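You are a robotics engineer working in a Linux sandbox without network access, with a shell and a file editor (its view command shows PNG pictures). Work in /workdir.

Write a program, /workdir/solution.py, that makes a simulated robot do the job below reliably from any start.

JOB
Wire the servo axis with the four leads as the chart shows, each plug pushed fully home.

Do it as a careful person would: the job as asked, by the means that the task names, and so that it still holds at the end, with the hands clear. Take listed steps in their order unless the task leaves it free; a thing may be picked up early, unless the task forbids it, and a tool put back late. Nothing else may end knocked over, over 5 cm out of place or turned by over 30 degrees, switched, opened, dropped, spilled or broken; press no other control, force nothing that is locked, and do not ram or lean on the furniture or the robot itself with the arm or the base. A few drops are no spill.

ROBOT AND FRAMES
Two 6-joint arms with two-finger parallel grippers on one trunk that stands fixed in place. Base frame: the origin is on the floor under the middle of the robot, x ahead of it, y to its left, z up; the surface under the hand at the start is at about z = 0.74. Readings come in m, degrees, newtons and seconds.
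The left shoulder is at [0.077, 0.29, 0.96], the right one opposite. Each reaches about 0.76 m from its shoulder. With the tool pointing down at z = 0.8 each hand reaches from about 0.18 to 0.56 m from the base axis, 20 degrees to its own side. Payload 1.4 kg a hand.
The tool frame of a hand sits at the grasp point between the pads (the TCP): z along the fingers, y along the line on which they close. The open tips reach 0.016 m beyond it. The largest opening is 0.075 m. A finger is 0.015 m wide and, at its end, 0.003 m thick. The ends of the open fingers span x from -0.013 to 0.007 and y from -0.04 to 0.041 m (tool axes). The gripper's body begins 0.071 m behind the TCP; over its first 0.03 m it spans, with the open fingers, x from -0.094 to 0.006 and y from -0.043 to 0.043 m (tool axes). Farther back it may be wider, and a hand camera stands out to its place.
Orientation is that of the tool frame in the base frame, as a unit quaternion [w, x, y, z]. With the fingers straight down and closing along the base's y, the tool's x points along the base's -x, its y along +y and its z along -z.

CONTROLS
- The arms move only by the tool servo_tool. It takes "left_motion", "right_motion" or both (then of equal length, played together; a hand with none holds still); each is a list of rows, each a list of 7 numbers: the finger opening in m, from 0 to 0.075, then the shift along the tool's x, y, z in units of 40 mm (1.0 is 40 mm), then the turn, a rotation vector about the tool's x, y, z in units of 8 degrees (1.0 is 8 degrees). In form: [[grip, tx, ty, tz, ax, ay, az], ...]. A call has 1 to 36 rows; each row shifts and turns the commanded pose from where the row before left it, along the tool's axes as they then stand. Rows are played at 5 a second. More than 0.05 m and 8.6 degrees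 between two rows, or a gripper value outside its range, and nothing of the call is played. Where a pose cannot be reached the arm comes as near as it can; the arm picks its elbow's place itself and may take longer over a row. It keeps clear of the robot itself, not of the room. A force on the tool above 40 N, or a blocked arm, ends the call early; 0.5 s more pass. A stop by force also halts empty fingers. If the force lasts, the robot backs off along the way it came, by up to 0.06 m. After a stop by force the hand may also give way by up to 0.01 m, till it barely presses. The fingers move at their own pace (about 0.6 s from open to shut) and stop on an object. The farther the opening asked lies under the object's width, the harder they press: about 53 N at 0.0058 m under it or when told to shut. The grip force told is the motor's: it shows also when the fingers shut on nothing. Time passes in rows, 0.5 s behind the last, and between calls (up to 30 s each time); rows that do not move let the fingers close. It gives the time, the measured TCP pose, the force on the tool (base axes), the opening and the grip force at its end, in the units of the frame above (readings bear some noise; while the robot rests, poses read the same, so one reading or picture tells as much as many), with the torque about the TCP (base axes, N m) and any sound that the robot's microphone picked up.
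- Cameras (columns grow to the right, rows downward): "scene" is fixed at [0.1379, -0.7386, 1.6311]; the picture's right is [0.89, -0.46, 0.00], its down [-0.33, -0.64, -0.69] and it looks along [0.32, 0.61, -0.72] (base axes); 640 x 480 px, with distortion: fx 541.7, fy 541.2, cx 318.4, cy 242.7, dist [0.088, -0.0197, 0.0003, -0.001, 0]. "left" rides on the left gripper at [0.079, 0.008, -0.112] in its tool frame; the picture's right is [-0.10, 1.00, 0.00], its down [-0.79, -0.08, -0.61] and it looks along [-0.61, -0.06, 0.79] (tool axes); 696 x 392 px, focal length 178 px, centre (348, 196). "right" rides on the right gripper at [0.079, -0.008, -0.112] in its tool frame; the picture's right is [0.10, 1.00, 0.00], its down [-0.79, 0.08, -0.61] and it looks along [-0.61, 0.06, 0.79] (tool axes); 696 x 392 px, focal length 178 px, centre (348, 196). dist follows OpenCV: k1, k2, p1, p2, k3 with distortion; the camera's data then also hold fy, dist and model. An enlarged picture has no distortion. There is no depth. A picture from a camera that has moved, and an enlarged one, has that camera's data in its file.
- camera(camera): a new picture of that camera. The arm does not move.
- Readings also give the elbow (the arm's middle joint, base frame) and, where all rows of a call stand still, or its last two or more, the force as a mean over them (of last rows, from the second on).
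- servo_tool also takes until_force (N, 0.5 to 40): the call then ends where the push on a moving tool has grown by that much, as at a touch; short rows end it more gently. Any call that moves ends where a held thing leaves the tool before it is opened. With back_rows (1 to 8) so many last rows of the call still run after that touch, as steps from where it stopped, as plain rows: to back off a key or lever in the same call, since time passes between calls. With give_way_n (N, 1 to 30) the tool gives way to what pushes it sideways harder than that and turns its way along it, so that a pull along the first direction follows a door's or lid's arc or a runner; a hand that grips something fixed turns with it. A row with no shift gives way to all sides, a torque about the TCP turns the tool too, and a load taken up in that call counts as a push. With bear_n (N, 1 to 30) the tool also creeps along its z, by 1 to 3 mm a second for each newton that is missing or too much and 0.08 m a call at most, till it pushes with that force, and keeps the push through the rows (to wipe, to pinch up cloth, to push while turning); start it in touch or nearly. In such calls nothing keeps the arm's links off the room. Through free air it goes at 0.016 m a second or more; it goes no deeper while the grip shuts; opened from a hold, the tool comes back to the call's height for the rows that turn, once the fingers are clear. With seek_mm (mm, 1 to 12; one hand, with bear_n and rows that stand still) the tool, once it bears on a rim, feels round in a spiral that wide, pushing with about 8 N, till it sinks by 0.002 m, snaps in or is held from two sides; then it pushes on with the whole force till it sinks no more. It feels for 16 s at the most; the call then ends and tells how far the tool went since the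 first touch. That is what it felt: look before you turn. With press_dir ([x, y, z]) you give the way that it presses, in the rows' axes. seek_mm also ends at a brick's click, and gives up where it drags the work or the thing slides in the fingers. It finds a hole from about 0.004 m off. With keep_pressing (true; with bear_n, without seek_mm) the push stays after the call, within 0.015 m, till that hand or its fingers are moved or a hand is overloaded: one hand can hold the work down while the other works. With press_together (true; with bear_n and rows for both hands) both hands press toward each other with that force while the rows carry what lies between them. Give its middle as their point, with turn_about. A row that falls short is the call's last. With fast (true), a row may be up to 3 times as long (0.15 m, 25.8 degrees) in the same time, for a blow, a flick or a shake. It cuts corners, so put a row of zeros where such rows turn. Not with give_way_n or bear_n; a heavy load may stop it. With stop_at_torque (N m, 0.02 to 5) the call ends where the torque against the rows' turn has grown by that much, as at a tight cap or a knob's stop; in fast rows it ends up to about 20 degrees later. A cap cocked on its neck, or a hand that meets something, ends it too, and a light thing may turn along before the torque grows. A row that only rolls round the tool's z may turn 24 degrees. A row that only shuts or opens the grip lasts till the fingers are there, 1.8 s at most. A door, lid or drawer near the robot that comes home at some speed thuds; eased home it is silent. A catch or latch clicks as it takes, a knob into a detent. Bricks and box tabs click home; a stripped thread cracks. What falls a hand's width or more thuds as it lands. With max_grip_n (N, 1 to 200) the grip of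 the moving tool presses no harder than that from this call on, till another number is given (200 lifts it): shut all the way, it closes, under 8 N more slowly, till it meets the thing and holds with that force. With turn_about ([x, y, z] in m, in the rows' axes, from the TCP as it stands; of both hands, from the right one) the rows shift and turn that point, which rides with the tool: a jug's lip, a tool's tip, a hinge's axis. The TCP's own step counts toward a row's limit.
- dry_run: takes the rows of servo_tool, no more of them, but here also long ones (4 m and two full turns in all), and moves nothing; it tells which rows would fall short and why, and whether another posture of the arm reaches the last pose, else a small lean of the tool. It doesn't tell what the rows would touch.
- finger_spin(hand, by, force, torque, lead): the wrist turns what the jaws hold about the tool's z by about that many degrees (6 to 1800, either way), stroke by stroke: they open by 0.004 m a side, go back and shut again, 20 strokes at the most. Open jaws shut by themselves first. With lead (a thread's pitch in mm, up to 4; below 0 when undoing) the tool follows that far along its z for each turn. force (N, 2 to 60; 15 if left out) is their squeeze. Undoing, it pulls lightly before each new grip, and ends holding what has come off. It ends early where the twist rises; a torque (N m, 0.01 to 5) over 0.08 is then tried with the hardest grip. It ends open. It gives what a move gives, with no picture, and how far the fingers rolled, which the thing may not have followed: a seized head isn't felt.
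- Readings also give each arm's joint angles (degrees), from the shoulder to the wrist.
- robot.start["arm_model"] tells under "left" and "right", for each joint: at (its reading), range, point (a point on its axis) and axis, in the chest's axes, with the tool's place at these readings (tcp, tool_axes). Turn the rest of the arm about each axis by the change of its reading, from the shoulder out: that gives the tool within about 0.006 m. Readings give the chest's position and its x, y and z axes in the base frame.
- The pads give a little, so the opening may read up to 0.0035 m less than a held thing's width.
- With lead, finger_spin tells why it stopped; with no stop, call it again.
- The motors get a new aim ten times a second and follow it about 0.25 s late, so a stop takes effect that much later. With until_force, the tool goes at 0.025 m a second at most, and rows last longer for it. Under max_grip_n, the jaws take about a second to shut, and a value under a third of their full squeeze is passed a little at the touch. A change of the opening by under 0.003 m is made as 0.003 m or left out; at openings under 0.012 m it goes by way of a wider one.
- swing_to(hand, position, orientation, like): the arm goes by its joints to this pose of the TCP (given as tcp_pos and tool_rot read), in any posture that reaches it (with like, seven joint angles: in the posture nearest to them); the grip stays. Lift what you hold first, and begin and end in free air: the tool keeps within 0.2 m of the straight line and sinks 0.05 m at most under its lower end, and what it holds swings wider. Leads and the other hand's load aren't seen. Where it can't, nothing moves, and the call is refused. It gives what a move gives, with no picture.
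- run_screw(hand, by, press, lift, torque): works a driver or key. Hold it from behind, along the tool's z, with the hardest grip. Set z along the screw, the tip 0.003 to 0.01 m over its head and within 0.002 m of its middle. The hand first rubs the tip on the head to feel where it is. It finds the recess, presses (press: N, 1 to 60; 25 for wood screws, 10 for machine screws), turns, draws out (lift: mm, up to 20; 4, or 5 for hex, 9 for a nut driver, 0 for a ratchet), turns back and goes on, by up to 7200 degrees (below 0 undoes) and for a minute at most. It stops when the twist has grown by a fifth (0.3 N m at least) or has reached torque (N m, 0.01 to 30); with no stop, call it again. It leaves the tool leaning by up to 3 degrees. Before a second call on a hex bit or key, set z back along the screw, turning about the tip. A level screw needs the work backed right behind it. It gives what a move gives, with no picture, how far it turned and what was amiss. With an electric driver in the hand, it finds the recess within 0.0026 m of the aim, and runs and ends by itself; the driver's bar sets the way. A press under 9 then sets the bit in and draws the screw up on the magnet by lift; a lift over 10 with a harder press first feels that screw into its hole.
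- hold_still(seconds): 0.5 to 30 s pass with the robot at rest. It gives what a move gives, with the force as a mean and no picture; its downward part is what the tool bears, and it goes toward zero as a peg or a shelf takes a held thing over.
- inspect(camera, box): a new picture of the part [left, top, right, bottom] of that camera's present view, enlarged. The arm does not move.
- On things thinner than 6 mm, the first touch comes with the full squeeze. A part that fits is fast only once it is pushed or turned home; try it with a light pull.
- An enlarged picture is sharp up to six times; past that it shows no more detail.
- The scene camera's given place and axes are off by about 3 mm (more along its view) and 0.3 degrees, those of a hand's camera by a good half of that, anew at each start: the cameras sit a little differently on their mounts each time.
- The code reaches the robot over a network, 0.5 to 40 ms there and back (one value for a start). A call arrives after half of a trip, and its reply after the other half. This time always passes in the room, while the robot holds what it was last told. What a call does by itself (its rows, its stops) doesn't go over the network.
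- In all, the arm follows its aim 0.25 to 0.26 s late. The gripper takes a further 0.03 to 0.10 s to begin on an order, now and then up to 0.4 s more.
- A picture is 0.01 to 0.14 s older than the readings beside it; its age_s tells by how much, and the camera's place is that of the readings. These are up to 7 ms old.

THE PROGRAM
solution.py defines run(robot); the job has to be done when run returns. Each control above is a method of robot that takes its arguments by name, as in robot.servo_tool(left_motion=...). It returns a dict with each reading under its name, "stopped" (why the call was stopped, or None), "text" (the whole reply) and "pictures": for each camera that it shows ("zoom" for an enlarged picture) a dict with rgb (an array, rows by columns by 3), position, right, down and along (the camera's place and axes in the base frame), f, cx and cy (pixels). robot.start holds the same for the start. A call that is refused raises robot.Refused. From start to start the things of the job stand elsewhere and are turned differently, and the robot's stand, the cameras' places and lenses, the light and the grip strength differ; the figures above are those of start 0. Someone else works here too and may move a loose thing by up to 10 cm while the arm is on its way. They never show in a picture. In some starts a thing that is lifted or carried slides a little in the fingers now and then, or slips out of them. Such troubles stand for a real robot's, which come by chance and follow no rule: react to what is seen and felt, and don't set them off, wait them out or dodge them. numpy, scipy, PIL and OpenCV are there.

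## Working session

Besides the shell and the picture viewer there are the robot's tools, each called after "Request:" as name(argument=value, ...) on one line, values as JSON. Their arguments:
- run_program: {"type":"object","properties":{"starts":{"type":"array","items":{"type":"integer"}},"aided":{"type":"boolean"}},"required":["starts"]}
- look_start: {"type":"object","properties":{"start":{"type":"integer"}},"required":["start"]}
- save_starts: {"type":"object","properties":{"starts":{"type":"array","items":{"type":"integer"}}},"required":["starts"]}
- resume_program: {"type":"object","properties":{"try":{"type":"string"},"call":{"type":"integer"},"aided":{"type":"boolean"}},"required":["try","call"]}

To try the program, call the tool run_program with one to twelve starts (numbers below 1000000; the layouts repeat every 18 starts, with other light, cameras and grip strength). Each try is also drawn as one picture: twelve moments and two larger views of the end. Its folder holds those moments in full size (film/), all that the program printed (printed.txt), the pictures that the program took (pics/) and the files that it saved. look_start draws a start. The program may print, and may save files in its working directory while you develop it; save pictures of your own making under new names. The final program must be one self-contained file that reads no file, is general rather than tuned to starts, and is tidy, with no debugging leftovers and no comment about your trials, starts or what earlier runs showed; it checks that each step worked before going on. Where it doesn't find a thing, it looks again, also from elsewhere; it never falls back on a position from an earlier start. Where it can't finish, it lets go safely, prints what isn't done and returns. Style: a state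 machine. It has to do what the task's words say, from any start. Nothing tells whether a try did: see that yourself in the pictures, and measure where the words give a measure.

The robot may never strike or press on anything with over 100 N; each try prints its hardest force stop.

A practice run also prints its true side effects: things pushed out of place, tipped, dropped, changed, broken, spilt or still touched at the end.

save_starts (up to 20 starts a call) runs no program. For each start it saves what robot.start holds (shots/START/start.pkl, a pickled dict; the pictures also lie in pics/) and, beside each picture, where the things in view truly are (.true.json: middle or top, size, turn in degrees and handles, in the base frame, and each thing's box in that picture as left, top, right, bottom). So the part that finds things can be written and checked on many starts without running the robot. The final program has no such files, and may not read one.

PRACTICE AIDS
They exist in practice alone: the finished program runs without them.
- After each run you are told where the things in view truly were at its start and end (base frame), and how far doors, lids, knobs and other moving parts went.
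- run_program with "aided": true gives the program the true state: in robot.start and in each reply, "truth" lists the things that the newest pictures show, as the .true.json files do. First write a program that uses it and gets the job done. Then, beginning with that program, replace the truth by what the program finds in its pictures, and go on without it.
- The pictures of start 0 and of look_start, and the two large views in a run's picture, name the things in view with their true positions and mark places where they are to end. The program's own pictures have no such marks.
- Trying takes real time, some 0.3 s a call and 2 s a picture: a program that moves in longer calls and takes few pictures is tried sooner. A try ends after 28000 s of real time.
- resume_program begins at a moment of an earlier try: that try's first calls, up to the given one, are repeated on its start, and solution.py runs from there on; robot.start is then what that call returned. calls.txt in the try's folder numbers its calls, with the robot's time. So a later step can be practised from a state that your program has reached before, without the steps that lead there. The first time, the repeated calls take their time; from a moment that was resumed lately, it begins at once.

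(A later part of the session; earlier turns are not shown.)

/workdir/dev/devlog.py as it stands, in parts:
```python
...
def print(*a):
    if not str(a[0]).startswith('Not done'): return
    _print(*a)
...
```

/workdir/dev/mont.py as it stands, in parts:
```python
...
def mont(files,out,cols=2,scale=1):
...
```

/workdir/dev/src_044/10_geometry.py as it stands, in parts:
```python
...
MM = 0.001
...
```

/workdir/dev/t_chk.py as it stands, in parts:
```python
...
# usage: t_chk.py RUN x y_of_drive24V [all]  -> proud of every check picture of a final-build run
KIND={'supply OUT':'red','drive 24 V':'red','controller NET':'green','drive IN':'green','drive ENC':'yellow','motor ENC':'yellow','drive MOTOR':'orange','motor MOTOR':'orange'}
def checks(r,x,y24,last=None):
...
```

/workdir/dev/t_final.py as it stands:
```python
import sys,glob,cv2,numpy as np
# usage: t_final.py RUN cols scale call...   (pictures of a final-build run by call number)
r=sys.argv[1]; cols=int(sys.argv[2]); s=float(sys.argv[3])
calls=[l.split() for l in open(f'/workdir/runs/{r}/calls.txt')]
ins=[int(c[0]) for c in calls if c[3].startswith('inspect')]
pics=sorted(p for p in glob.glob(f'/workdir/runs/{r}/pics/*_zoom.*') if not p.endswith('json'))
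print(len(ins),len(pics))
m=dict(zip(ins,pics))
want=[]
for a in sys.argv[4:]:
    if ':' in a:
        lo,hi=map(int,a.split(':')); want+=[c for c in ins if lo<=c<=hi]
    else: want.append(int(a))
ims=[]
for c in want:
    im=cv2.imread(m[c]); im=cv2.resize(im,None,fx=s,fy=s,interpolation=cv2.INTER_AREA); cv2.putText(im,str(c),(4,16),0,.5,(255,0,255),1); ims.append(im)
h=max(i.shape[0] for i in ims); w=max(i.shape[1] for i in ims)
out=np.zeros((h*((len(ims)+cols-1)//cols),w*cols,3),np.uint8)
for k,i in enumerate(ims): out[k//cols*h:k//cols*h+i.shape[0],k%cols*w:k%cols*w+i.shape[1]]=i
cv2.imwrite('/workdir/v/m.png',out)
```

Request:
run_program(starts=[412,413,414,415,416,417,418,419,420,421,422,423])

```text
start 412: the program ran to its end; ended at 673 s after 343 calls; force stops 0; side effects: none; picture: runs/045_start412/film.png
truly, at the start (base frame, m): red power lead middle [0.594, 0.279, 0.744]; red plug middle [0.58, 0.376, 0.748], turned -4.0 degrees; red plug middle [0.67, 0.369, 0.748], turned -4.0 degrees; green network lead middle [0.398, 0.282, 0.743]; green plug middle [0.32, 0.365, 0.747], turned 20.0 degrees; green plug middle [0.405, 0.395, 0.747], turned 20.0 degrees; yellow encoder lead middle [0.374, -0.347, 0.743]; yellow plug middle [0.349, -0.455, 0.747], turned -170.0 degrees; yellow plug middle [0.437, -0.439, 0.747], turned -170.0 degrees; orange motor lead middle [0.641, -0.337, 0.745]; orange plug middle [0.555, -0.411, 0.75], turned 155.0 degrees; orange plug middle [0.637, -0.449, 0.75], turned 154.0 degrees
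truly, at the end (base frame, m): red power lead middle [0.376, 0.11, 0.772]; red plug middle [0.466, 0.192, 0.785], turned -90.0 degrees; red plug middle [0.466, 0.007, 0.785], turned -90.0 degrees; green network lead middle [0.366, 0.018, 0.767]; green plug middle [0.467, 0.072, 0.785], turned -90.0 degrees; green plug middle [0.467, -0.036, 0.785], turned -90.0 degrees; yellow encoder lead middle [0.364, -0.174, 0.768]; yellow plug middle [0.463, -0.225, 0.785], turned -90.0 degrees; yellow plug middle [0.463, -0.122, 0.785], turned -90.0 degrees; orange motor lead middle [0.362, -0.216, 0.772]; orange plug middle [0.464, -0.269, 0.785], turned -90.0 degrees; orange plug middle [0.464, -0.165, 0.785], turned -90.0 degrees

start 413: the program ran to its end; ended at 845 s after 423 calls; force stops 0; side effects: none; picture: runs/045_start413/film.png
truly, at the start (base frame, m): red power lead middle [0.688, 0.246, 0.744]; red plug middle [0.643, 0.341, 0.748], turned 0.0 degrees; red plug middle [0.733, 0.34, 0.748], turned 0.0 degrees; green network lead middle [0.53, 0.194, 0.743]; green plug middle [0.442, 0.266, 0.747], turned 27.0 degrees; green plug middle [0.521, 0.307, 0.747], turned 27.0 degrees; yellow encoder lead middle [0.431, -0.379, 0.743]; yellow plug middle [0.35, -0.455, 0.747], turned 157.0 degrees; yellow plug middle [0.432, -0.49, 0.747], turned 157.0 degrees; orange motor lead middle [0.635, -0.411, 0.745]; orange plug middle [0.681, -0.481, 0.75], turned -142.0 degrees; orange plug middle [0.752, -0.425, 0.75], turned -142.0 degrees
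truly, at the end (base frame, m): red power lead middle [0.428, -0.001, 0.773]; red plug middle [0.516, 0.092, 0.785], turned -90.0 degrees; red plug middle [0.516, -0.093, 0.785], turned -91.0 degrees; green network lead middle [0.416, -0.082, 0.767]; green plug middle [0.518, -0.028, 0.785], turned -90.0 degrees; green plug middle [0.517, -0.136, 0.785], turned -90.0 degrees; yellow encoder lead middle [0.414, -0.274, 0.768]; yellow plug middle [0.513, -0.325, 0.785], turned -90.0 degrees; yellow plug middle [0.513, -0.222, 0.785], turned -90.0 degrees; orange motor lead middle [0.428, -0.35, 0.775]; orange plug middle [0.514, -0.369, 0.785], turned -90.0 degrees; orange plug middle [0.514, -0.265, 0.785], turned -90.0 degrees
drive 24 V: no plug to take hold of.
drive 24 V: the fingers did not close on the cable.
drive 24 V: no room for the fingers.
drive 24 V: no plug to take hold of.

start 414: the program ran to its end; ended at 704 s after 356 calls; force stops 0; side effects: none; picture: runs/045_start414/film.png
truly, at the start (base frame, m): green network lead middle [0.396, 0.279, 0.743]; green plug middle [0.375, 0.391, 0.747], turned -13.0 degrees; green plug middle [0.463, 0.371, 0.747], turned -13.0 degrees; yellow encoder lead middle [0.437, -0.272, 0.744]; yellow plug middle [0.4, -0.351, 0.747], turned 171.0 degrees; yellow plug middle [0.468, -0.384, 0.747], turned 171.0 degrees; orange motor lead middle [0.659, -0.407, 0.745]; orange plug middle [0.601, -0.471, 0.75], turned 143.0 degrees; orange plug middle [0.673, -0.525, 0.75], turned 143.0 degrees
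truly, at the end (base frame, m): red power lead middle [0.42, 0.1, 0.788]; red plug middle [0.466, 0.192, 0.785], turned -90.0 degrees; red plug middle [0.466, 0.007, 0.785], turned -90.0 degrees; green network lead middle [0.367, 0.017, 0.764]; green plug middle [0.468, 0.072, 0.785], turned -90.0 degrees; green plug middle [0.468, -0.036, 0.785], turned -90.0 degrees; yellow encoder lead middle [0.372, -0.192, 0.768]; yellow plug middle [0.463, -0.225, 0.785], turned -90.0 degrees; yellow plug middle [0.463, -0.122, 0.785], turned -90.0 degrees; orange motor lead middle [0.376, -0.248, 0.771]; orange plug middle [0.464, -0.269, 0.785], turned -90.0 degrees; orange plug middle [0.464, -0.165, 0.785], turned -90.0 degrees
drive ENC: the hand did not get behind the plug.

start 415: the program ran to its end; ended at 730 s after 378 calls; force stops 0; side effects: none; picture: runs/045_start415/film.png
truly, at the start (base frame, m): red power lead middle [0.436, 0.287, 0.744]; red plug middle [0.44, 0.399, 0.748], turned -26.0 degrees; red plug middle [0.521, 0.36, 0.748], turned -26.0 degrees; green network lead middle [0.551, 0.173, 0.79]; green plug middle [0.475, 0.225, 0.747], turned 17.0 degrees; green plug middle [0.561, 0.251, 0.747], turned 17.0 degrees; yellow encoder lead middle [0.31, -0.359, 0.743]; yellow plug middle [0.292, -0.469, 0.747], turned -166.0 degrees; yellow plug middle [0.379, -0.447, 0.747], turned -166.0 degrees; orange motor lead middle [0.672, -0.328, 0.745]; orange plug middle [0.601, -0.416, 0.75], turned 164.0 degrees; orange plug middle [0.688, -0.44, 0.75], turned 165.0 degrees
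truly, at the end (base frame, m): red power lead middle [0.373, 0.05, 0.77]; red plug middle [0.466, 0.142, 0.785], turned -90.0 degrees; red plug middle [0.466, -0.043, 0.785], turned -90.0 degrees; green network lead middle [0.432, -0.058, 0.799]; green plug middle [0.467, 0.022, 0.785], turned -89.0 degrees; green plug middle [0.467, -0.086, 0.785], turned -90.0 degrees; yellow encoder lead middle [0.364, -0.223, 0.769]; yellow plug middle [0.463, -0.275, 0.785], turned -90.0 degrees; yellow plug middle [0.463, -0.172, 0.785], turned -90.0 degrees; orange motor lead middle [0.362, -0.266, 0.773]; orange plug middle [0.464, -0.319, 0.785], turned -90.0 degrees; orange plug middle [0.464, -0.215, 0.785], turned -90.0 degrees
controller NET: the plug is not fully home.

start 416: the program ran to its end; ended at 1155 s after 598 calls; force stops 0; side effects: none; picture: runs/045_start416/film.png
truly, at the start (base frame, m): red power lead middle [0.635, 0.393, 0.744]; red plug middle [0.628, 0.502, 0.748], turned -16.0 degrees; red plug middle [0.714, 0.477, 0.748], turned -16.0 degrees; green network lead middle [0.449, 0.294, 0.743]; green plug middle [0.391, 0.366, 0.747], turned 33.0 degrees; green plug middle [0.467, 0.414, 0.747], turned 33.0 degrees; yellow encoder lead middle [0.375, -0.151, 0.743]; yellow plug middle [0.356, -0.261, 0.747], turned -166.0 degrees; yellow plug middle [0.443, -0.239, 0.747], turned -166.0 degrees; orange motor lead middle [0.526, -0.232, 0.749]; orange plug middle [0.517, -0.31, 0.75], turned -148.0 degrees
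truly, at the end (base frame, m): red power lead middle [0.373, 0.204, 0.771]; red plug middle [0.466, 0.292, 0.785], turned -90.0 degrees; red plug middle [0.466, 0.107, 0.785], turned -90.0 degrees; green network lead middle [0.377, 0.148, 0.768]; green plug middle [0.468, 0.172, 0.785], turned -90.0 degrees; green plug middle [0.468, 0.064, 0.785], turned -90.0 degrees; yellow encoder lead middle [0.363, -0.076, 0.782]; yellow plug middle [0.463, -0.125, 0.786], turned -90.0 degrees; yellow plug middle [0.463, -0.022, 0.785], turned -90.0 degrees; orange motor lead middle [0.396, -0.12, 0.779]; orange plug middle [0.464, -0.169, 0.785], turned -90.0 degrees; orange plug middle [0.464, -0.065, 0.785], turned -90.0 degrees
motor ENC: the plug has come out.
motor ENC: no plug to take hold of.
motor ENC: the fingers did not close on the cable.
motor ENC: no plug to take hold of.
motor ENC: the fingers did not close on the cable.
motor ENC: no plug to take hold of.
motor ENC: no plug to take hold of.
motor ENC: no plug to take hold of.
motor ENC: the hand did not get behind the plug.
motor ENC: no plug to take hold of.
motor ENC: no plug to take hold of.
motor ENC: the fingers did not close on the cable.
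motor ENC: no plug to take hold of.
motor ENC: the fingers did not close on the cable.
motor ENC: no plug to take hold of.
motor ENC: no plug to take hold of.
motor ENC: the fingers did not close on the cable.
motor ENC: no plug to take hold of.
motor MOTOR: the plug has come out.
drive MOTOR: the plug is not fully home.

start 417: the program ran to its end; ended at 768 s after 377 calls; force stops 0; side effects: none; picture: runs/045_start417/film.png
truly, at the start (base frame, m): red power lead middle [0.665, 0.283, 0.744]; red plug middle [0.59, 0.366, 0.748], turned 18.0 degrees; red plug middle [0.676, 0.394, 0.748], turned 18.0 degrees; green network lead middle [0.332, 0.286, 0.743]; green plug middle [0.327, 0.399, 0.747], turned -21.0 degrees; green plug middle [0.411, 0.367, 0.747], turned -21.0 degrees; yellow encoder lead middle [0.416, -0.442, 0.743]; yellow plug middle [0.442, -0.55, 0.747], turned -143.0 degrees; yellow plug middle [0.513, -0.495, 0.747], turned -143.0 degrees; orange motor lead middle [0.567, -0.319, 0.745]; orange plug middle [0.525, -0.414, 0.75], turned -168.0 degrees; orange plug middle [0.613, -0.395, 0.75], turned -168.0 degrees
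truly, at the end (base frame, m): red power lead middle [0.373, 0.1, 0.771]; red plug middle [0.466, 0.192, 0.785], turned -90.0 degrees; red plug middle [0.466, 0.007, 0.785], turned -91.0 degrees; green network lead middle [0.367, 0.018, 0.767]; green plug middle [0.467, 0.072, 0.785], turned -90.0 degrees; green plug middle [0.467, -0.036, 0.785], turned -90.0 degrees; yellow encoder lead middle [0.364, -0.173, 0.767]; yellow plug middle [0.463, -0.225, 0.785], turned -90.0 degrees; yellow plug middle [0.463, -0.122, 0.785], turned -90.0 degrees; orange motor lead middle [0.379, -0.201, 0.779]; orange plug middle [0.464, -0.269, 0.785], turned -90.0 degrees; orange plug middle [0.464, -0.165, 0.785], turned -90.0 degrees
drive 24 V: the fingers did not get down.

start 418: the program ran to its end; ended at 690 s after 355 calls; force stops 0; side effects: none; picture: runs/045_start418/film.png
truly, at the start (base frame, m): red power lead middle [0.612, 0.357, 0.744]; red plug middle [0.636, 0.466, 0.748], turned -36.0 degrees; red plug middle [0.709, 0.414, 0.748], turned -36.0 degrees; green network lead middle [0.422, 0.212, 0.743]; green plug middle [0.403, 0.324, 0.747], turned -13.0 degrees; green plug middle [0.491, 0.303, 0.747], turned -16.0 degrees; yellow encoder lead middle [0.408, -0.4, 0.744]; yellow plug middle [0.335, -0.49, 0.747], turned 170.0 degrees; yellow plug middle [0.424, -0.506, 0.747], turned 170.0 degrees; orange motor lead middle [0.544, -0.318, 0.745]; orange plug middle [0.438, -0.373, 0.75], turned 162.0 degrees; orange plug middle [0.525, -0.399, 0.75], turned 163.0 degrees
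truly, at the end (base frame, m): red power lead middle [0.372, 0.099, 0.772]; red plug middle [0.465, 0.192, 0.785], turned -89.0 degrees; red plug middle [0.466, 0.007, 0.785], turned -90.0 degrees; green network lead middle [0.366, 0.018, 0.768]; green plug middle [0.467, 0.072, 0.785], turned -90.0 degrees; yellow encoder lead middle [0.365, -0.165, 0.766]; yellow plug middle [0.463, -0.225, 0.785], turned -90.0 degrees; yellow plug middle [0.463, -0.122, 0.785], turned -90.0 degrees; orange motor lead middle [0.378, -0.182, 0.778]; orange plug middle [0.464, -0.269, 0.785], turned -90.0 degrees; orange plug middle [0.464, -0.165, 0.785], turned -90.0 degrees

start 419: the program ran to its end; ended at 1156 s after 606 calls; force stops 0; side effects: none; picture: runs/045_start419/film.png
truly, at the start (base frame, m): red power lead middle [0.553, 0.36, 0.744]; red plug middle [0.443, 0.406, 0.748], turned 22.0 degrees; red plug middle [0.526, 0.44, 0.748], turned 22.0 degrees; green network lead middle [0.534, 0.463, 0.743]; green plug middle [0.442, 0.53, 0.747], turned 31.0 degrees; green plug middle [0.519, 0.576, 0.747], turned 31.0 degrees; yellow encoder lead middle [0.42, -0.144, 0.743]; yellow plug middle [0.375, -0.246, 0.747], turned -180.0 degrees; yellow plug middle [0.465, -0.246, 0.747], turned 180.0 degrees; orange motor lead middle [0.574, -0.223, 0.745]; orange plug middle [0.536, -0.318, 0.75], turned -176.0 degrees; orange plug middle [0.626, -0.311, 0.75], turned -176.0 degrees
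truly, at the end (base frame, m): red power lead middle [0.373, 0.196, 0.785]; red plug middle [0.466, 0.292, 0.785], turned -90.0 degrees; red plug middle [0.465, 0.108, 0.785], turned -92.0 degrees; green network lead middle [0.369, 0.13, 0.765]; green plug middle [0.467, 0.172, 0.785], turned -90.0 degrees; green plug middle [0.467, 0.064, 0.785], turned -90.0 degrees; yellow encoder lead middle [0.364, -0.074, 0.768]; yellow plug middle [0.463, -0.125, 0.785], turned -90.0 degrees; yellow plug middle [0.463, -0.022, 0.785], turned -90.0 degrees; orange motor lead middle [0.372, -0.117, 0.774]; orange plug middle [0.463, -0.169, 0.785], turned -90.0 degrees; orange plug middle [0.464, -0.065, 0.785], turned -90.0 degrees
drive ENC: the plug is not fully home.
drive 24 V: the fingers did not close on the plug alone.
drive 24 V: the hand did not get behind the plug.
drive 24 V: the plug had to be laid down again.
drive 24 V: the plug is not fully home.
supply OUT: no plug to take hold of.
supply OUT: the plug has slid in the fingers.
supply OUT: the plug had to be laid down again.
supply OUT: the fingers did not close on the plug alone.
supply OUT: the plug had to be laid down again.

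start 420: the program ran to its end; ended at 761 s after 393 calls; force stops 0; side effects: none; picture: runs/045_start420/film.png
truly, at the start (base frame, m): red power lead middle [0.718, 0.327, 0.744]; red plug middle [0.634, 0.402, 0.748], turned 24.0 degrees; red plug middle [0.716, 0.439, 0.748], turned 24.0 degrees; green network lead middle [0.416, 0.248, 0.743]; green plug middle [0.359, 0.346, 0.747], turned 7.0 degrees; green plug middle [0.448, 0.356, 0.747], turned 7.0 degrees; yellow encoder lead middle [0.427, -0.399, 0.743]; yellow plug middle [0.354, -0.483, 0.747], turned 163.0 degrees; yellow plug middle [0.44, -0.509, 0.747], turned 163.0 degrees; orange motor lead middle [0.646, -0.301, 0.746]; orange plug middle [0.664, -0.365, 0.75], turned -165.0 degrees; orange plug middle [0.751, -0.341, 0.75], turned -165.0 degrees
truly, at the end (base frame, m): red power lead middle [0.373, 0.099, 0.771]; red plug middle [0.466, 0.192, 0.785], turned -89.0 degrees; red plug middle [0.466, 0.007, 0.785], turned -90.0 degrees; green network lead middle [0.367, 0.018, 0.766]; green plug middle [0.467, 0.072, 0.785], turned -90.0 degrees; green plug middle [0.467, -0.036, 0.785], turned -90.0 degrees; yellow encoder lead middle [0.365, -0.174, 0.765]; yellow plug middle [0.463, -0.225, 0.785], turned -90.0 degrees; yellow plug middle [0.463, -0.122, 0.785], turned -90.0 degrees; orange motor lead middle [0.393, -0.26, 0.775]; orange plug middle [0.464, -0.269, 0.785], turned -89.0 degrees; orange plug middle [0.464, -0.165, 0.785], turned -90.0 degrees
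drive MOTOR: no plug to take hold of.
drive MOTOR: the fingers did not get down.
drive MOTOR: the fingers did not get down.
drive 24 V: no room for the fingers.

start 421: the program ran to its end; ended at 728 s after 364 calls; force stops 0; side effects: none; picture: runs/045_start421/film.png
truly, at the start (base frame, m): red plug middle [0.685, 0.253, 0.748], turned -33.0 degrees; green network lead middle [0.342, 0.194, 0.743]; green plug middle [0.331, 0.307, 0.747], turned -18.0 degrees; green plug middle [0.416, 0.28, 0.747], turned -17.0 degrees; yellow encoder lead middle [0.398, -0.256, 0.743]; yellow plug middle [0.32, -0.336, 0.747], turned 159.0 degrees; yellow plug middle [0.404, -0.368, 0.747], turned 159.0 degrees; orange motor lead middle [0.604, -0.346, 0.745]; orange plug middle [0.584, -0.454, 0.75], turned -170.0 degrees; orange plug middle [0.672, -0.438, 0.75], turned -170.0 degrees
truly, at the end (base frame, m): red power lead middle [0.387, 0.111, 0.778]; green network lead middle [0.366, 0.018, 0.767]; green plug middle [0.467, 0.072, 0.785], turned -90.0 degrees; green plug middle [0.467, -0.036, 0.785], turned -90.0 degrees; yellow encoder lead middle [0.364, -0.173, 0.768]; yellow plug middle [0.463, -0.225, 0.785], turned -90.0 degrees; yellow plug middle [0.463, -0.122, 0.785], turned -90.0 degrees; orange motor lead middle [0.363, -0.222, 0.773]; orange plug middle [0.464, -0.269, 0.785], turned -90.0 degrees; orange plug middle [0.464, -0.165, 0.785], turned -90.0 degrees
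supply OUT: the plug is not fully home.

start 422: the program ran to its end; ended at 707 s after 361 calls; force stops 0; side effects: none; picture: runs/045_start422/film.png
truly, at the start (base frame, m): red power lead middle [0.552, 0.244, 0.746]; red plug middle [0.451, 0.288, 0.748], turned 3.0 degrees; red plug middle [0.541, 0.293, 0.748], turned 3.0 degrees; green network lead middle [0.476, 0.289, 0.743]; green plug middle [0.439, 0.39, 0.747], turned 1.0 degrees; green plug middle [0.529, 0.392, 0.747], turned 1.0 degrees; yellow encoder lead middle [0.394, -0.368, 0.743]; yellow plug middle [0.34, -0.466, 0.747], turned 175.0 degrees; yellow plug middle [0.429, -0.474, 0.747], turned 175.0 degrees; orange motor lead middle [0.634, -0.313, 0.745]; orange plug middle [0.658, -0.39, 0.75], turned -158.0 degrees; orange plug middle [0.742, -0.356, 0.75], turned -158.0 degrees
truly, at the end (base frame, m): red power lead middle [0.437, 0.078, 0.77]; red plug middle [0.516, 0.192, 0.785], turned -90.0 degrees; green network lead middle [0.419, 0.028, 0.764]; green plug middle [0.517, 0.072, 0.785], turned -90.0 degrees; green plug middle [0.517, -0.036, 0.785], turned -90.0 degrees; yellow encoder lead middle [0.414, -0.174, 0.767]; yellow plug middle [0.513, -0.225, 0.785], turned -90.0 degrees; yellow plug middle [0.513, -0.122, 0.785], turned -90.0 degrees; orange motor lead middle [0.431, -0.251, 0.771]; orange plug middle [0.514, -0.269, 0.785], turned -90.0 degrees; orange plug middle [0.514, -0.165, 0.785], turned -90.0 degrees
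drive MOTOR: no plug to take hold of.

start 423: the program ran to its end; ended at 670 s after 340 calls; force stops 0; side effects: none; picture: runs/045_start423/film.png
truly, at the start (base frame, m): red power lead middle [0.601, 0.341, 0.744]; red plug middle [0.532, 0.429, 0.748], turned 14.0 degrees; red plug middle [0.619, 0.451, 0.748], turned 14.0 degrees; green network lead middle [0.412, 0.292, 0.743]; green plug middle [0.323, 0.362, 0.747], turned 28.0 degrees; green plug middle [0.402, 0.405, 0.747], turned 28.0 degrees; yellow encoder lead middle [0.376, -0.241, 0.743]; yellow plug middle [0.365, -0.352, 0.747], turned -162.0 degrees; yellow plug middle [0.451, -0.324, 0.747], turned -162.0 degrees; orange motor lead middle [0.565, -0.348, 0.745]; orange plug middle [0.54, -0.457, 0.75], turned -169.0 degrees; orange plug middle [0.628, -0.441, 0.75], turned -170.0 degrees
truly, at the end (base frame, m): red power lead middle [0.373, 0.099, 0.771]; red plug middle [0.466, 0.192, 0.785], turned -90.0 degrees; red plug middle [0.466, 0.007, 0.785], turned -90.0 degrees; green network lead middle [0.366, 0.018, 0.767]; green plug middle [0.468, 0.072, 0.785], turned -90.0 degrees; green plug middle [0.467, -0.036, 0.785], turned -90.0 degrees; yellow encoder lead middle [0.364, -0.173, 0.768]; yellow plug middle [0.463, -0.225, 0.785], turned -90.0 degrees; yellow plug middle [0.463, -0.122, 0.785], turned -90.0 degrees; orange motor lead middle [0.362, -0.216, 0.772]; orange plug middle [0.464, -0.269, 0.785], turned -90.0 degrees; orange plug middle [0.464, -0.165, 0.785], turned -90.0 degrees
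```

```bash
cd /workdir/dev; cat > t_end.py <<'E'
from t_chk import *
Y={0:.007,1:-.043,2:.107,3:.007,4:.007,5:.107,6:.007,7:.007,8:.007,9:.007,10:.057,11:.007,12:.007,13:-.043,14:.007,15:.007,16:.007,17:-.093}
show_={(418,'drive IN'),(421,'drive 24 V'),(421,'supply OUT'),(422,'drive 24 V'),(400,'drive 24 V'),(403,'drive 24 V'),(419,'drive 24 V'),(418,'supply OUT')}
ims=[]
for r in sorted(glob.glob('/workdir/runs/04[35]_start*')):
    st=int(r.split('start')[-1]); last={}
    for c,name,v,home,res in checks(r.split('/')[-1],0.525 if st%18 in(8,17) else 0.475,Y[st%18],16):
        if name: last[name]=(c,v,res)
    print(st,len(last),' '.join(f"{n.replace(' ','')}={last[n][2][0]/MM:.2f}" for n in KIND if n in last),'min clarity %.2f'%min(x[2][2] for x in last.values()))
    for n in last:
        if (st,n) in show_:
            im=last[n][1].rgb.clip(0,255).astype(np.uint8)[40:330,170:530].copy(); cv2.putText(im,f'{st} {n} call {last[n][0]}',(4,16),0,.5,(255,0,255),1); ims.append(im)
mont(ims,'/workdir/v/m.png',4)
E
time python3 t_end.py
```

```text
400 8 supplyOUT=0.25 drive24V=-0.75 controllerNET=-0.25 driveIN=-0.25 driveENC=-0.00 motorENC=-0.00 driveMOTOR=-0.75 motorMOTOR=-0.00 min clarity 0.79
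401 8 supplyOUT=-0.00 drive24V=-0.25 controllerNET=-0.25 driveIN=-0.00 driveENC=-0.00 motorENC=-0.50 driveMOTOR=-0.50 motorMOTOR=-0.25 min clarity 0.78
402 8 supplyOUT=-0.50 drive24V=-0.25 controllerNET=-0.25 driveIN=0.25 driveENC=-0.00 motorENC=0.25 driveMOTOR=-0.75 motorMOTOR=-0.50 min clarity 0.78
403 8 supplyOUT=-0.00 drive24V=-0.00 controllerNET=-0.50 driveIN=-0.25 driveENC=-0.25 motorENC=-0.50 driveMOTOR=-0.50 motorMOTOR=-1.00 min clarity 0.79
404 8 supplyOUT=0.25 drive24V=-0.00 controllerNET=0.50 driveIN=0.25 driveENC=0.50 motorENC=-0.25 driveMOTOR=-0.00 motorMOTOR=-0.50 min clarity 0.78
405 8 supplyOUT=-0.50 drive24V=-0.75 controllerNET=-0.50 driveIN=-0.25 driveENC=-0.25 motorENC=0.50 driveMOTOR=0.75 motorMOTOR=-0.25 min clarity 0.78
406 8 supplyOUT=-0.00 drive24V=-0.25 controllerNET=-0.25 driveIN=-0.25 driveENC=-0.25 motorENC=-0.25 driveMOTOR=-0.75 motorMOTOR=-1.00 min clarity 0.77
407 8 supplyOUT=-0.50 drive24V=-0.25 controllerNET=-0.25 driveIN=-0.00 driveENC=0.25 motorENC=-0.00 driveMOTOR=-0.50 motorMOTOR=-0.25 min clarity 0.79
408 8 supplyOUT=-0.50 drive24V=-1.00 controllerNET=-0.50 driveIN=-0.25 driveENC=-0.00 motorENC=-0.50 driveMOTOR=-0.75 motorMOTOR=-0.75 min clarity 0.76
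409 8 supplyOUT=-0.25 drive24V=-0.25 controllerNET=-0.25 driveIN=-0.25 driveENC=0.50 motorENC=-0.25 driveMOTOR=-0.75 motorMOTOR=-0.75 min clarity 0.78
410 8 supplyOUT=-0.25 drive24V=-0.75 controllerNET=-0.00 driveIN=-0.25 driveENC=-0.00 motorENC=-0.50 driveMOTOR=-0.75 motorMOTOR=-0.75 min clarity 0.77
411 8 supplyOUT=-0.25 drive24V=-0.00 controllerNET=-0.25 driveIN=-0.25 driveENC=0.25 motorENC=0.25 driveMOTOR=-0.50 motorMOTOR=-0.50 min clarity 0.79
412 8 supplyOUT=-1.00 drive24V=-0.00 controllerNET=-0.00 driveIN=-0.50 driveENC=-0.00 motorENC=0.25 driveMOTOR=-0.50 motorMOTOR=-0.00 min clarity 0.78
413 8 supplyOUT=-0.25 drive24V=-0.25 controllerNET=-0.25 driveIN=-0.25 driveENC=-0.00 motorENC=-0.25 driveMOTOR=-0.75 motorMOTOR=-0.50 min clarity 0.77
414 8 supplyOUT=-0.50 drive24V=-0.25 controllerNET=-0.25 driveIN=-0.25 driveENC=-0.00 motorENC=-0.25 driveMOTOR=-0.75 motorMOTOR=-1.00 min clarity 0.80
415 8 supplyOUT=-0.50 drive24V=0.25 controllerNET=-0.00 driveIN=0.25 driveENC=-0.25 motorENC=-0.25 driveMOTOR=-0.75 motorMOTOR=-0.75 min clarity 0.70
416 8 supplyOUT=-0.75 drive24V=-0.25 controllerNET=-0.50 driveIN=-0.25 driveENC=0.25 motorENC=-1.00 driveMOTOR=-0.50 motorMOTOR=-0.50 min clarity 0.78
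417 8 supplyOUT=-0.00 drive24V=-0.00 controllerNET=-0.25 driveIN=-0.25 driveENC=0.25 motorENC=-0.25 driveMOTOR=-0.50 motorMOTOR=-0.75 min clarity 0.80
418 8 supplyOUT=0.25 drive24V=-0.25 controllerNET=-0.25 driveIN=-0.25 driveENC=0.25 motorENC=0.25 driveMOTOR=-0.75 motorMOTOR=0.25 min clarity 0.78
419 8 supplyOUT=-0.25 drive24V=0.50 controllerNET=-0.75 driveIN=-0.25 driveENC=-0.00 motorENC=-0.50 driveMOTOR=-0.50 motorMOTOR=0.75 min clarity 0.77
420 8 supplyOUT=-0.00 drive24V=-0.25 controllerNET=-0.00 driveIN=-0.25 driveENC=-0.00 motorENC=-0.25 driveMOTOR=-0.75 motorMOTOR=-0.25 min clarity 0.79
421 8 supplyOUT=-0.25 drive24V=-0.00 controllerNET=-0.00 driveIN=-0.25 driveENC=-0.00 motorENC=-0.50 driveMOTOR=-0.50 motorMOTOR=-0.50 min clarity 0.79
422 8 supplyOUT=-0.75 drive24V=-0.25 controllerNET=0.50 driveIN=-0.25 driveENC=-0.25 motorENC=0.25 driveMOTOR=-0.75 motorMOTOR=-0.50 min clarity 0.78
423 8 supplyOUT=-0.25 drive24V=-0.25 controllerNET=-0.25 driveIN=-0.25 driveENC=-0.00 motorENC=-0.25 driveMOTOR=-0.25 motorMOTOR=-0.50 min clarity 0.77
real	1m10.072s
user	1m9.307s
sys	0m1.699s
```

View /workdir/v/m.png

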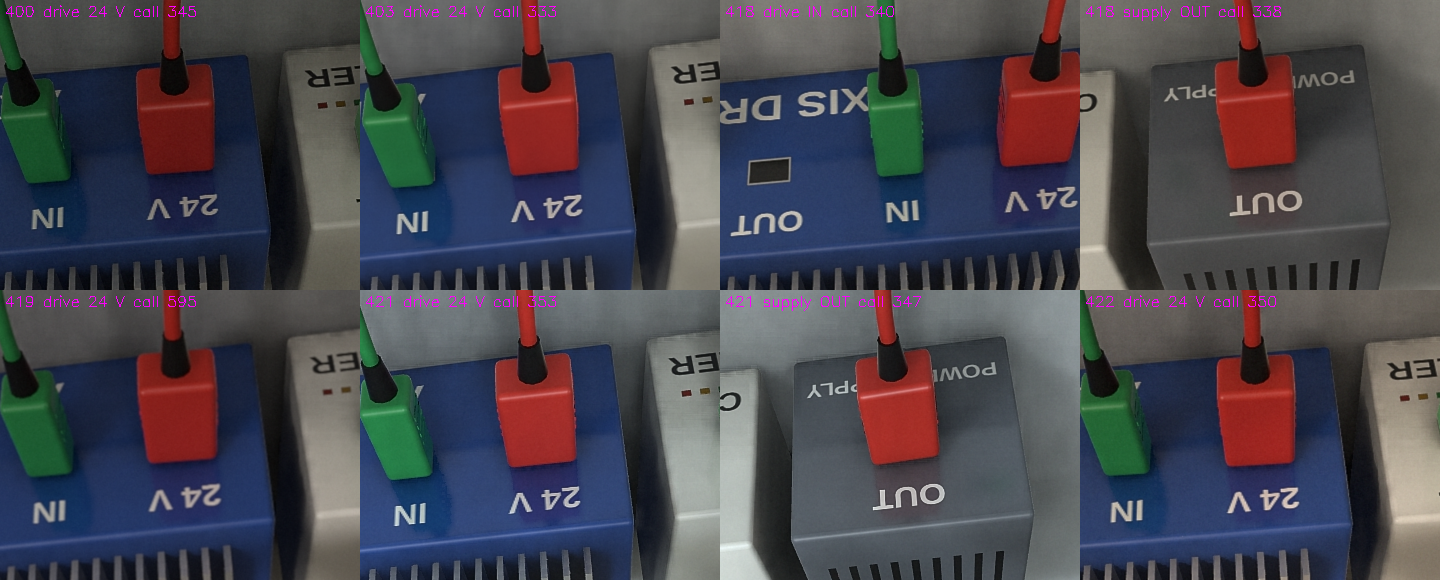

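View /workdir/runs/045_start416/film.png

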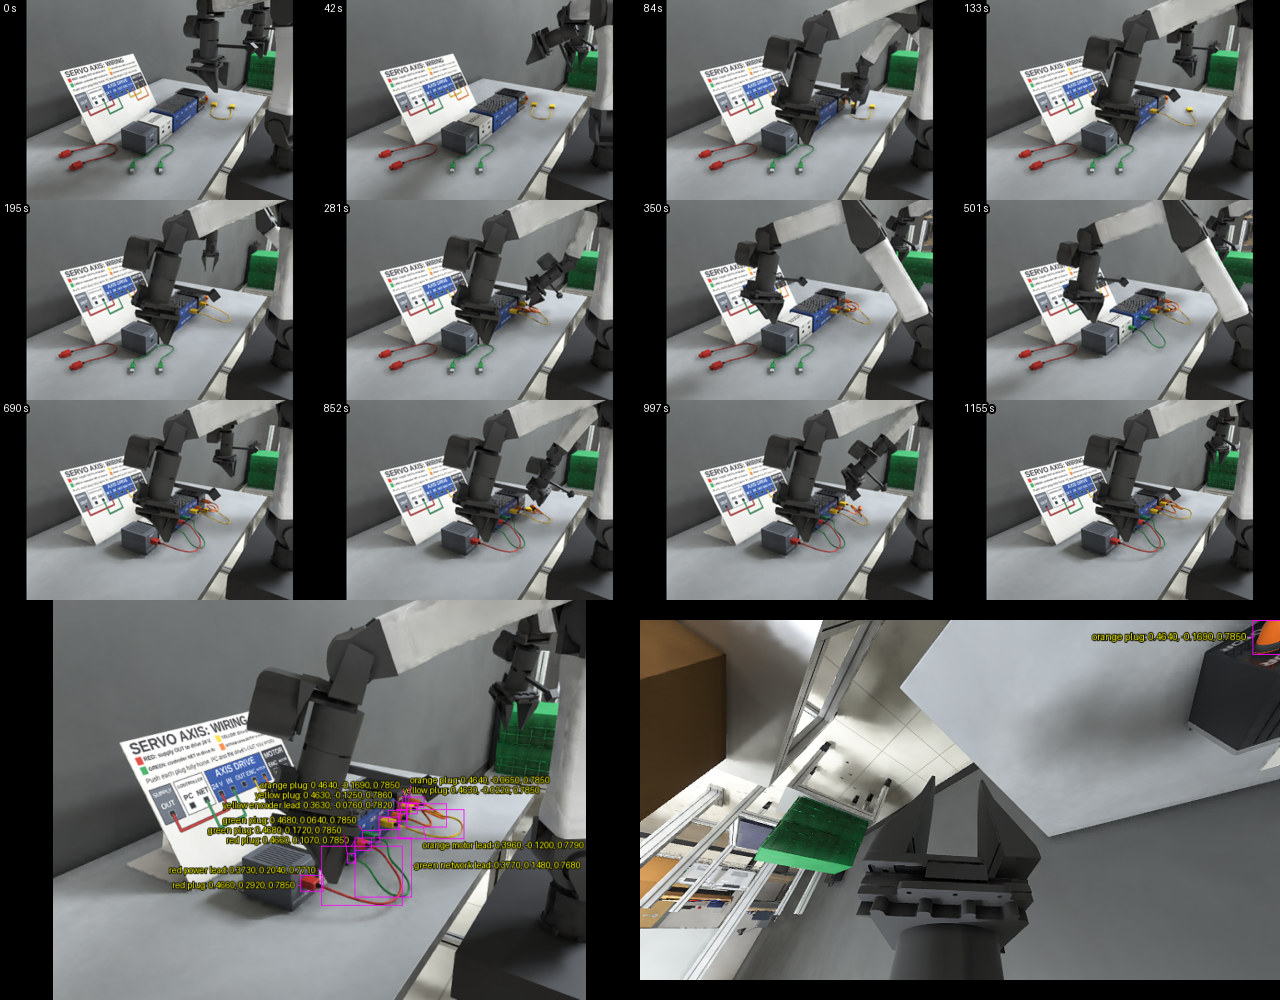

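```bash
cd /workdir; (cd dev; python3 t_chk.py 045_start416 0.475 0.107 | sed 's/np.float64//' | tr '\n' ';'); python3 dev/t_final.py 045_start416 6 0.37 90:185
```

```text
63 drive ENC ((-0.5), 0, 0.87);92 motor ENC ((-0.5), 0, 0.84);136 drive MOTOR ((-0.75), 0, 0.81);174 motor MOTOR ((-0.75), 0, 0.81);213 drive IN ((-0.25), 0, 0.79);249 controller NET ((-0.5), 0, 0.79);296 drive 24 V ((-0.25), 0, 0.84);325 supply OUT ((-0.75), 0, 0.83);327 drive IN ((-0.25), 0, 0.79);329 controller NET ((-0.25), 0, 0.79);331 drive 24 V ((-0.25), 0, 0.84);334 drive ENC ((-0.0), 0, 0.86);336 motor ENC ((11.0), 6, 0.18);338 motor ENC ((10.25), 0, 0.21);340 motor ENC ((3.75), 0, 0.23);508 motor ENC ((-1.0), 0, 0.85);510 drive ENC ((0.25), 0, 0.86);512 drive MOTOR ((1.0), 3, 0.8);514 drive MOTOR ((1.25), 3, 0.8);516 drive MOTOR ((0.75), 3, 0.78);518 motor MOTOR ((3.5), -6, 0.14);520 motor MOTOR ((2.0), -9, 0.12);522 motor MOTOR ((2.25), -3, 0.13);551 motor MOTOR ((-0.5), 0, 0.8);553 drive ENC ((0.25), 0, 0.86);555 motor ENC ((-1.0), 0, 0.85);557 drive MOTOR ((0.75), 3, 0.79);559 drive MOTOR ((1.25), 3, 0.8);561 drive MOTOR ((0.75), 0, 0.77);581 drive MOTOR ((-0.5), 0, 0.81);583 drive ENC ((0.25), 0, 0.86);585 motor ENC ((-1.0), 0, 0.84);587 motor MOTOR ((-0.5), 0, 0.8);590 drive IN ((-0.25), 0, 0.78);592 controller NET ((-0.5), 0, 0.79);594 drive 24 V ((-0.25), 0, 0.84);596 supply OUT ((-0.75), 0, 0.83);238 238
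```

View /workdir/v/m.png

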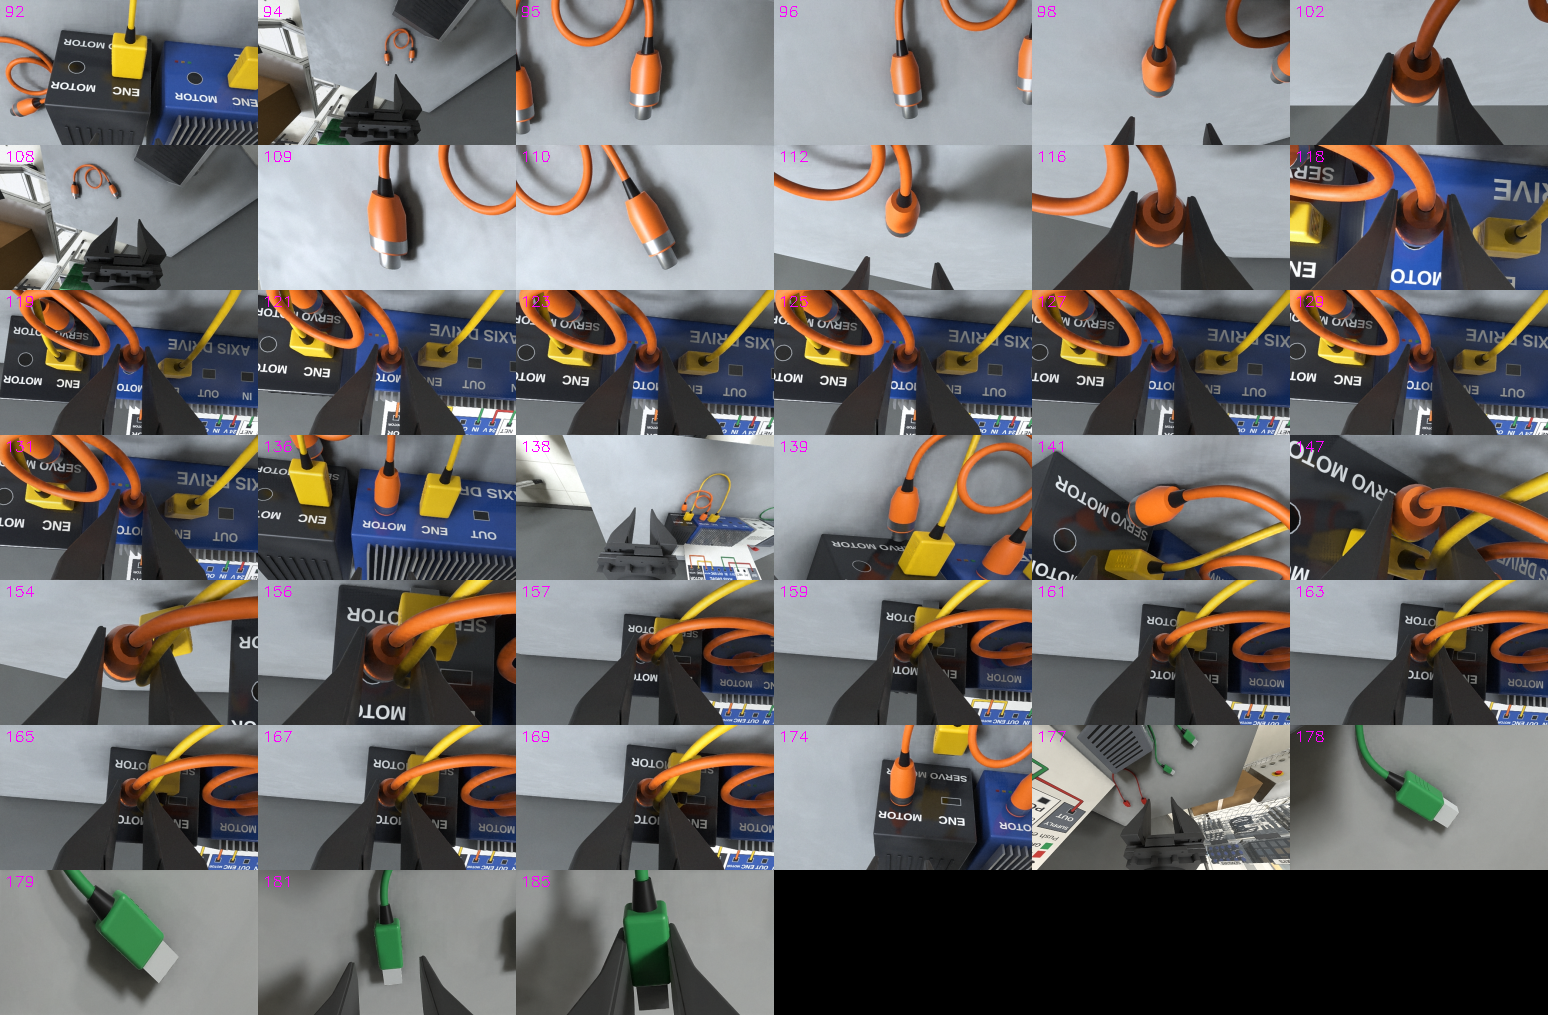

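```bash
cd /workdir; cmp solution.py runs/045_start423/solution.py && echo identical
```

```text
identical
```

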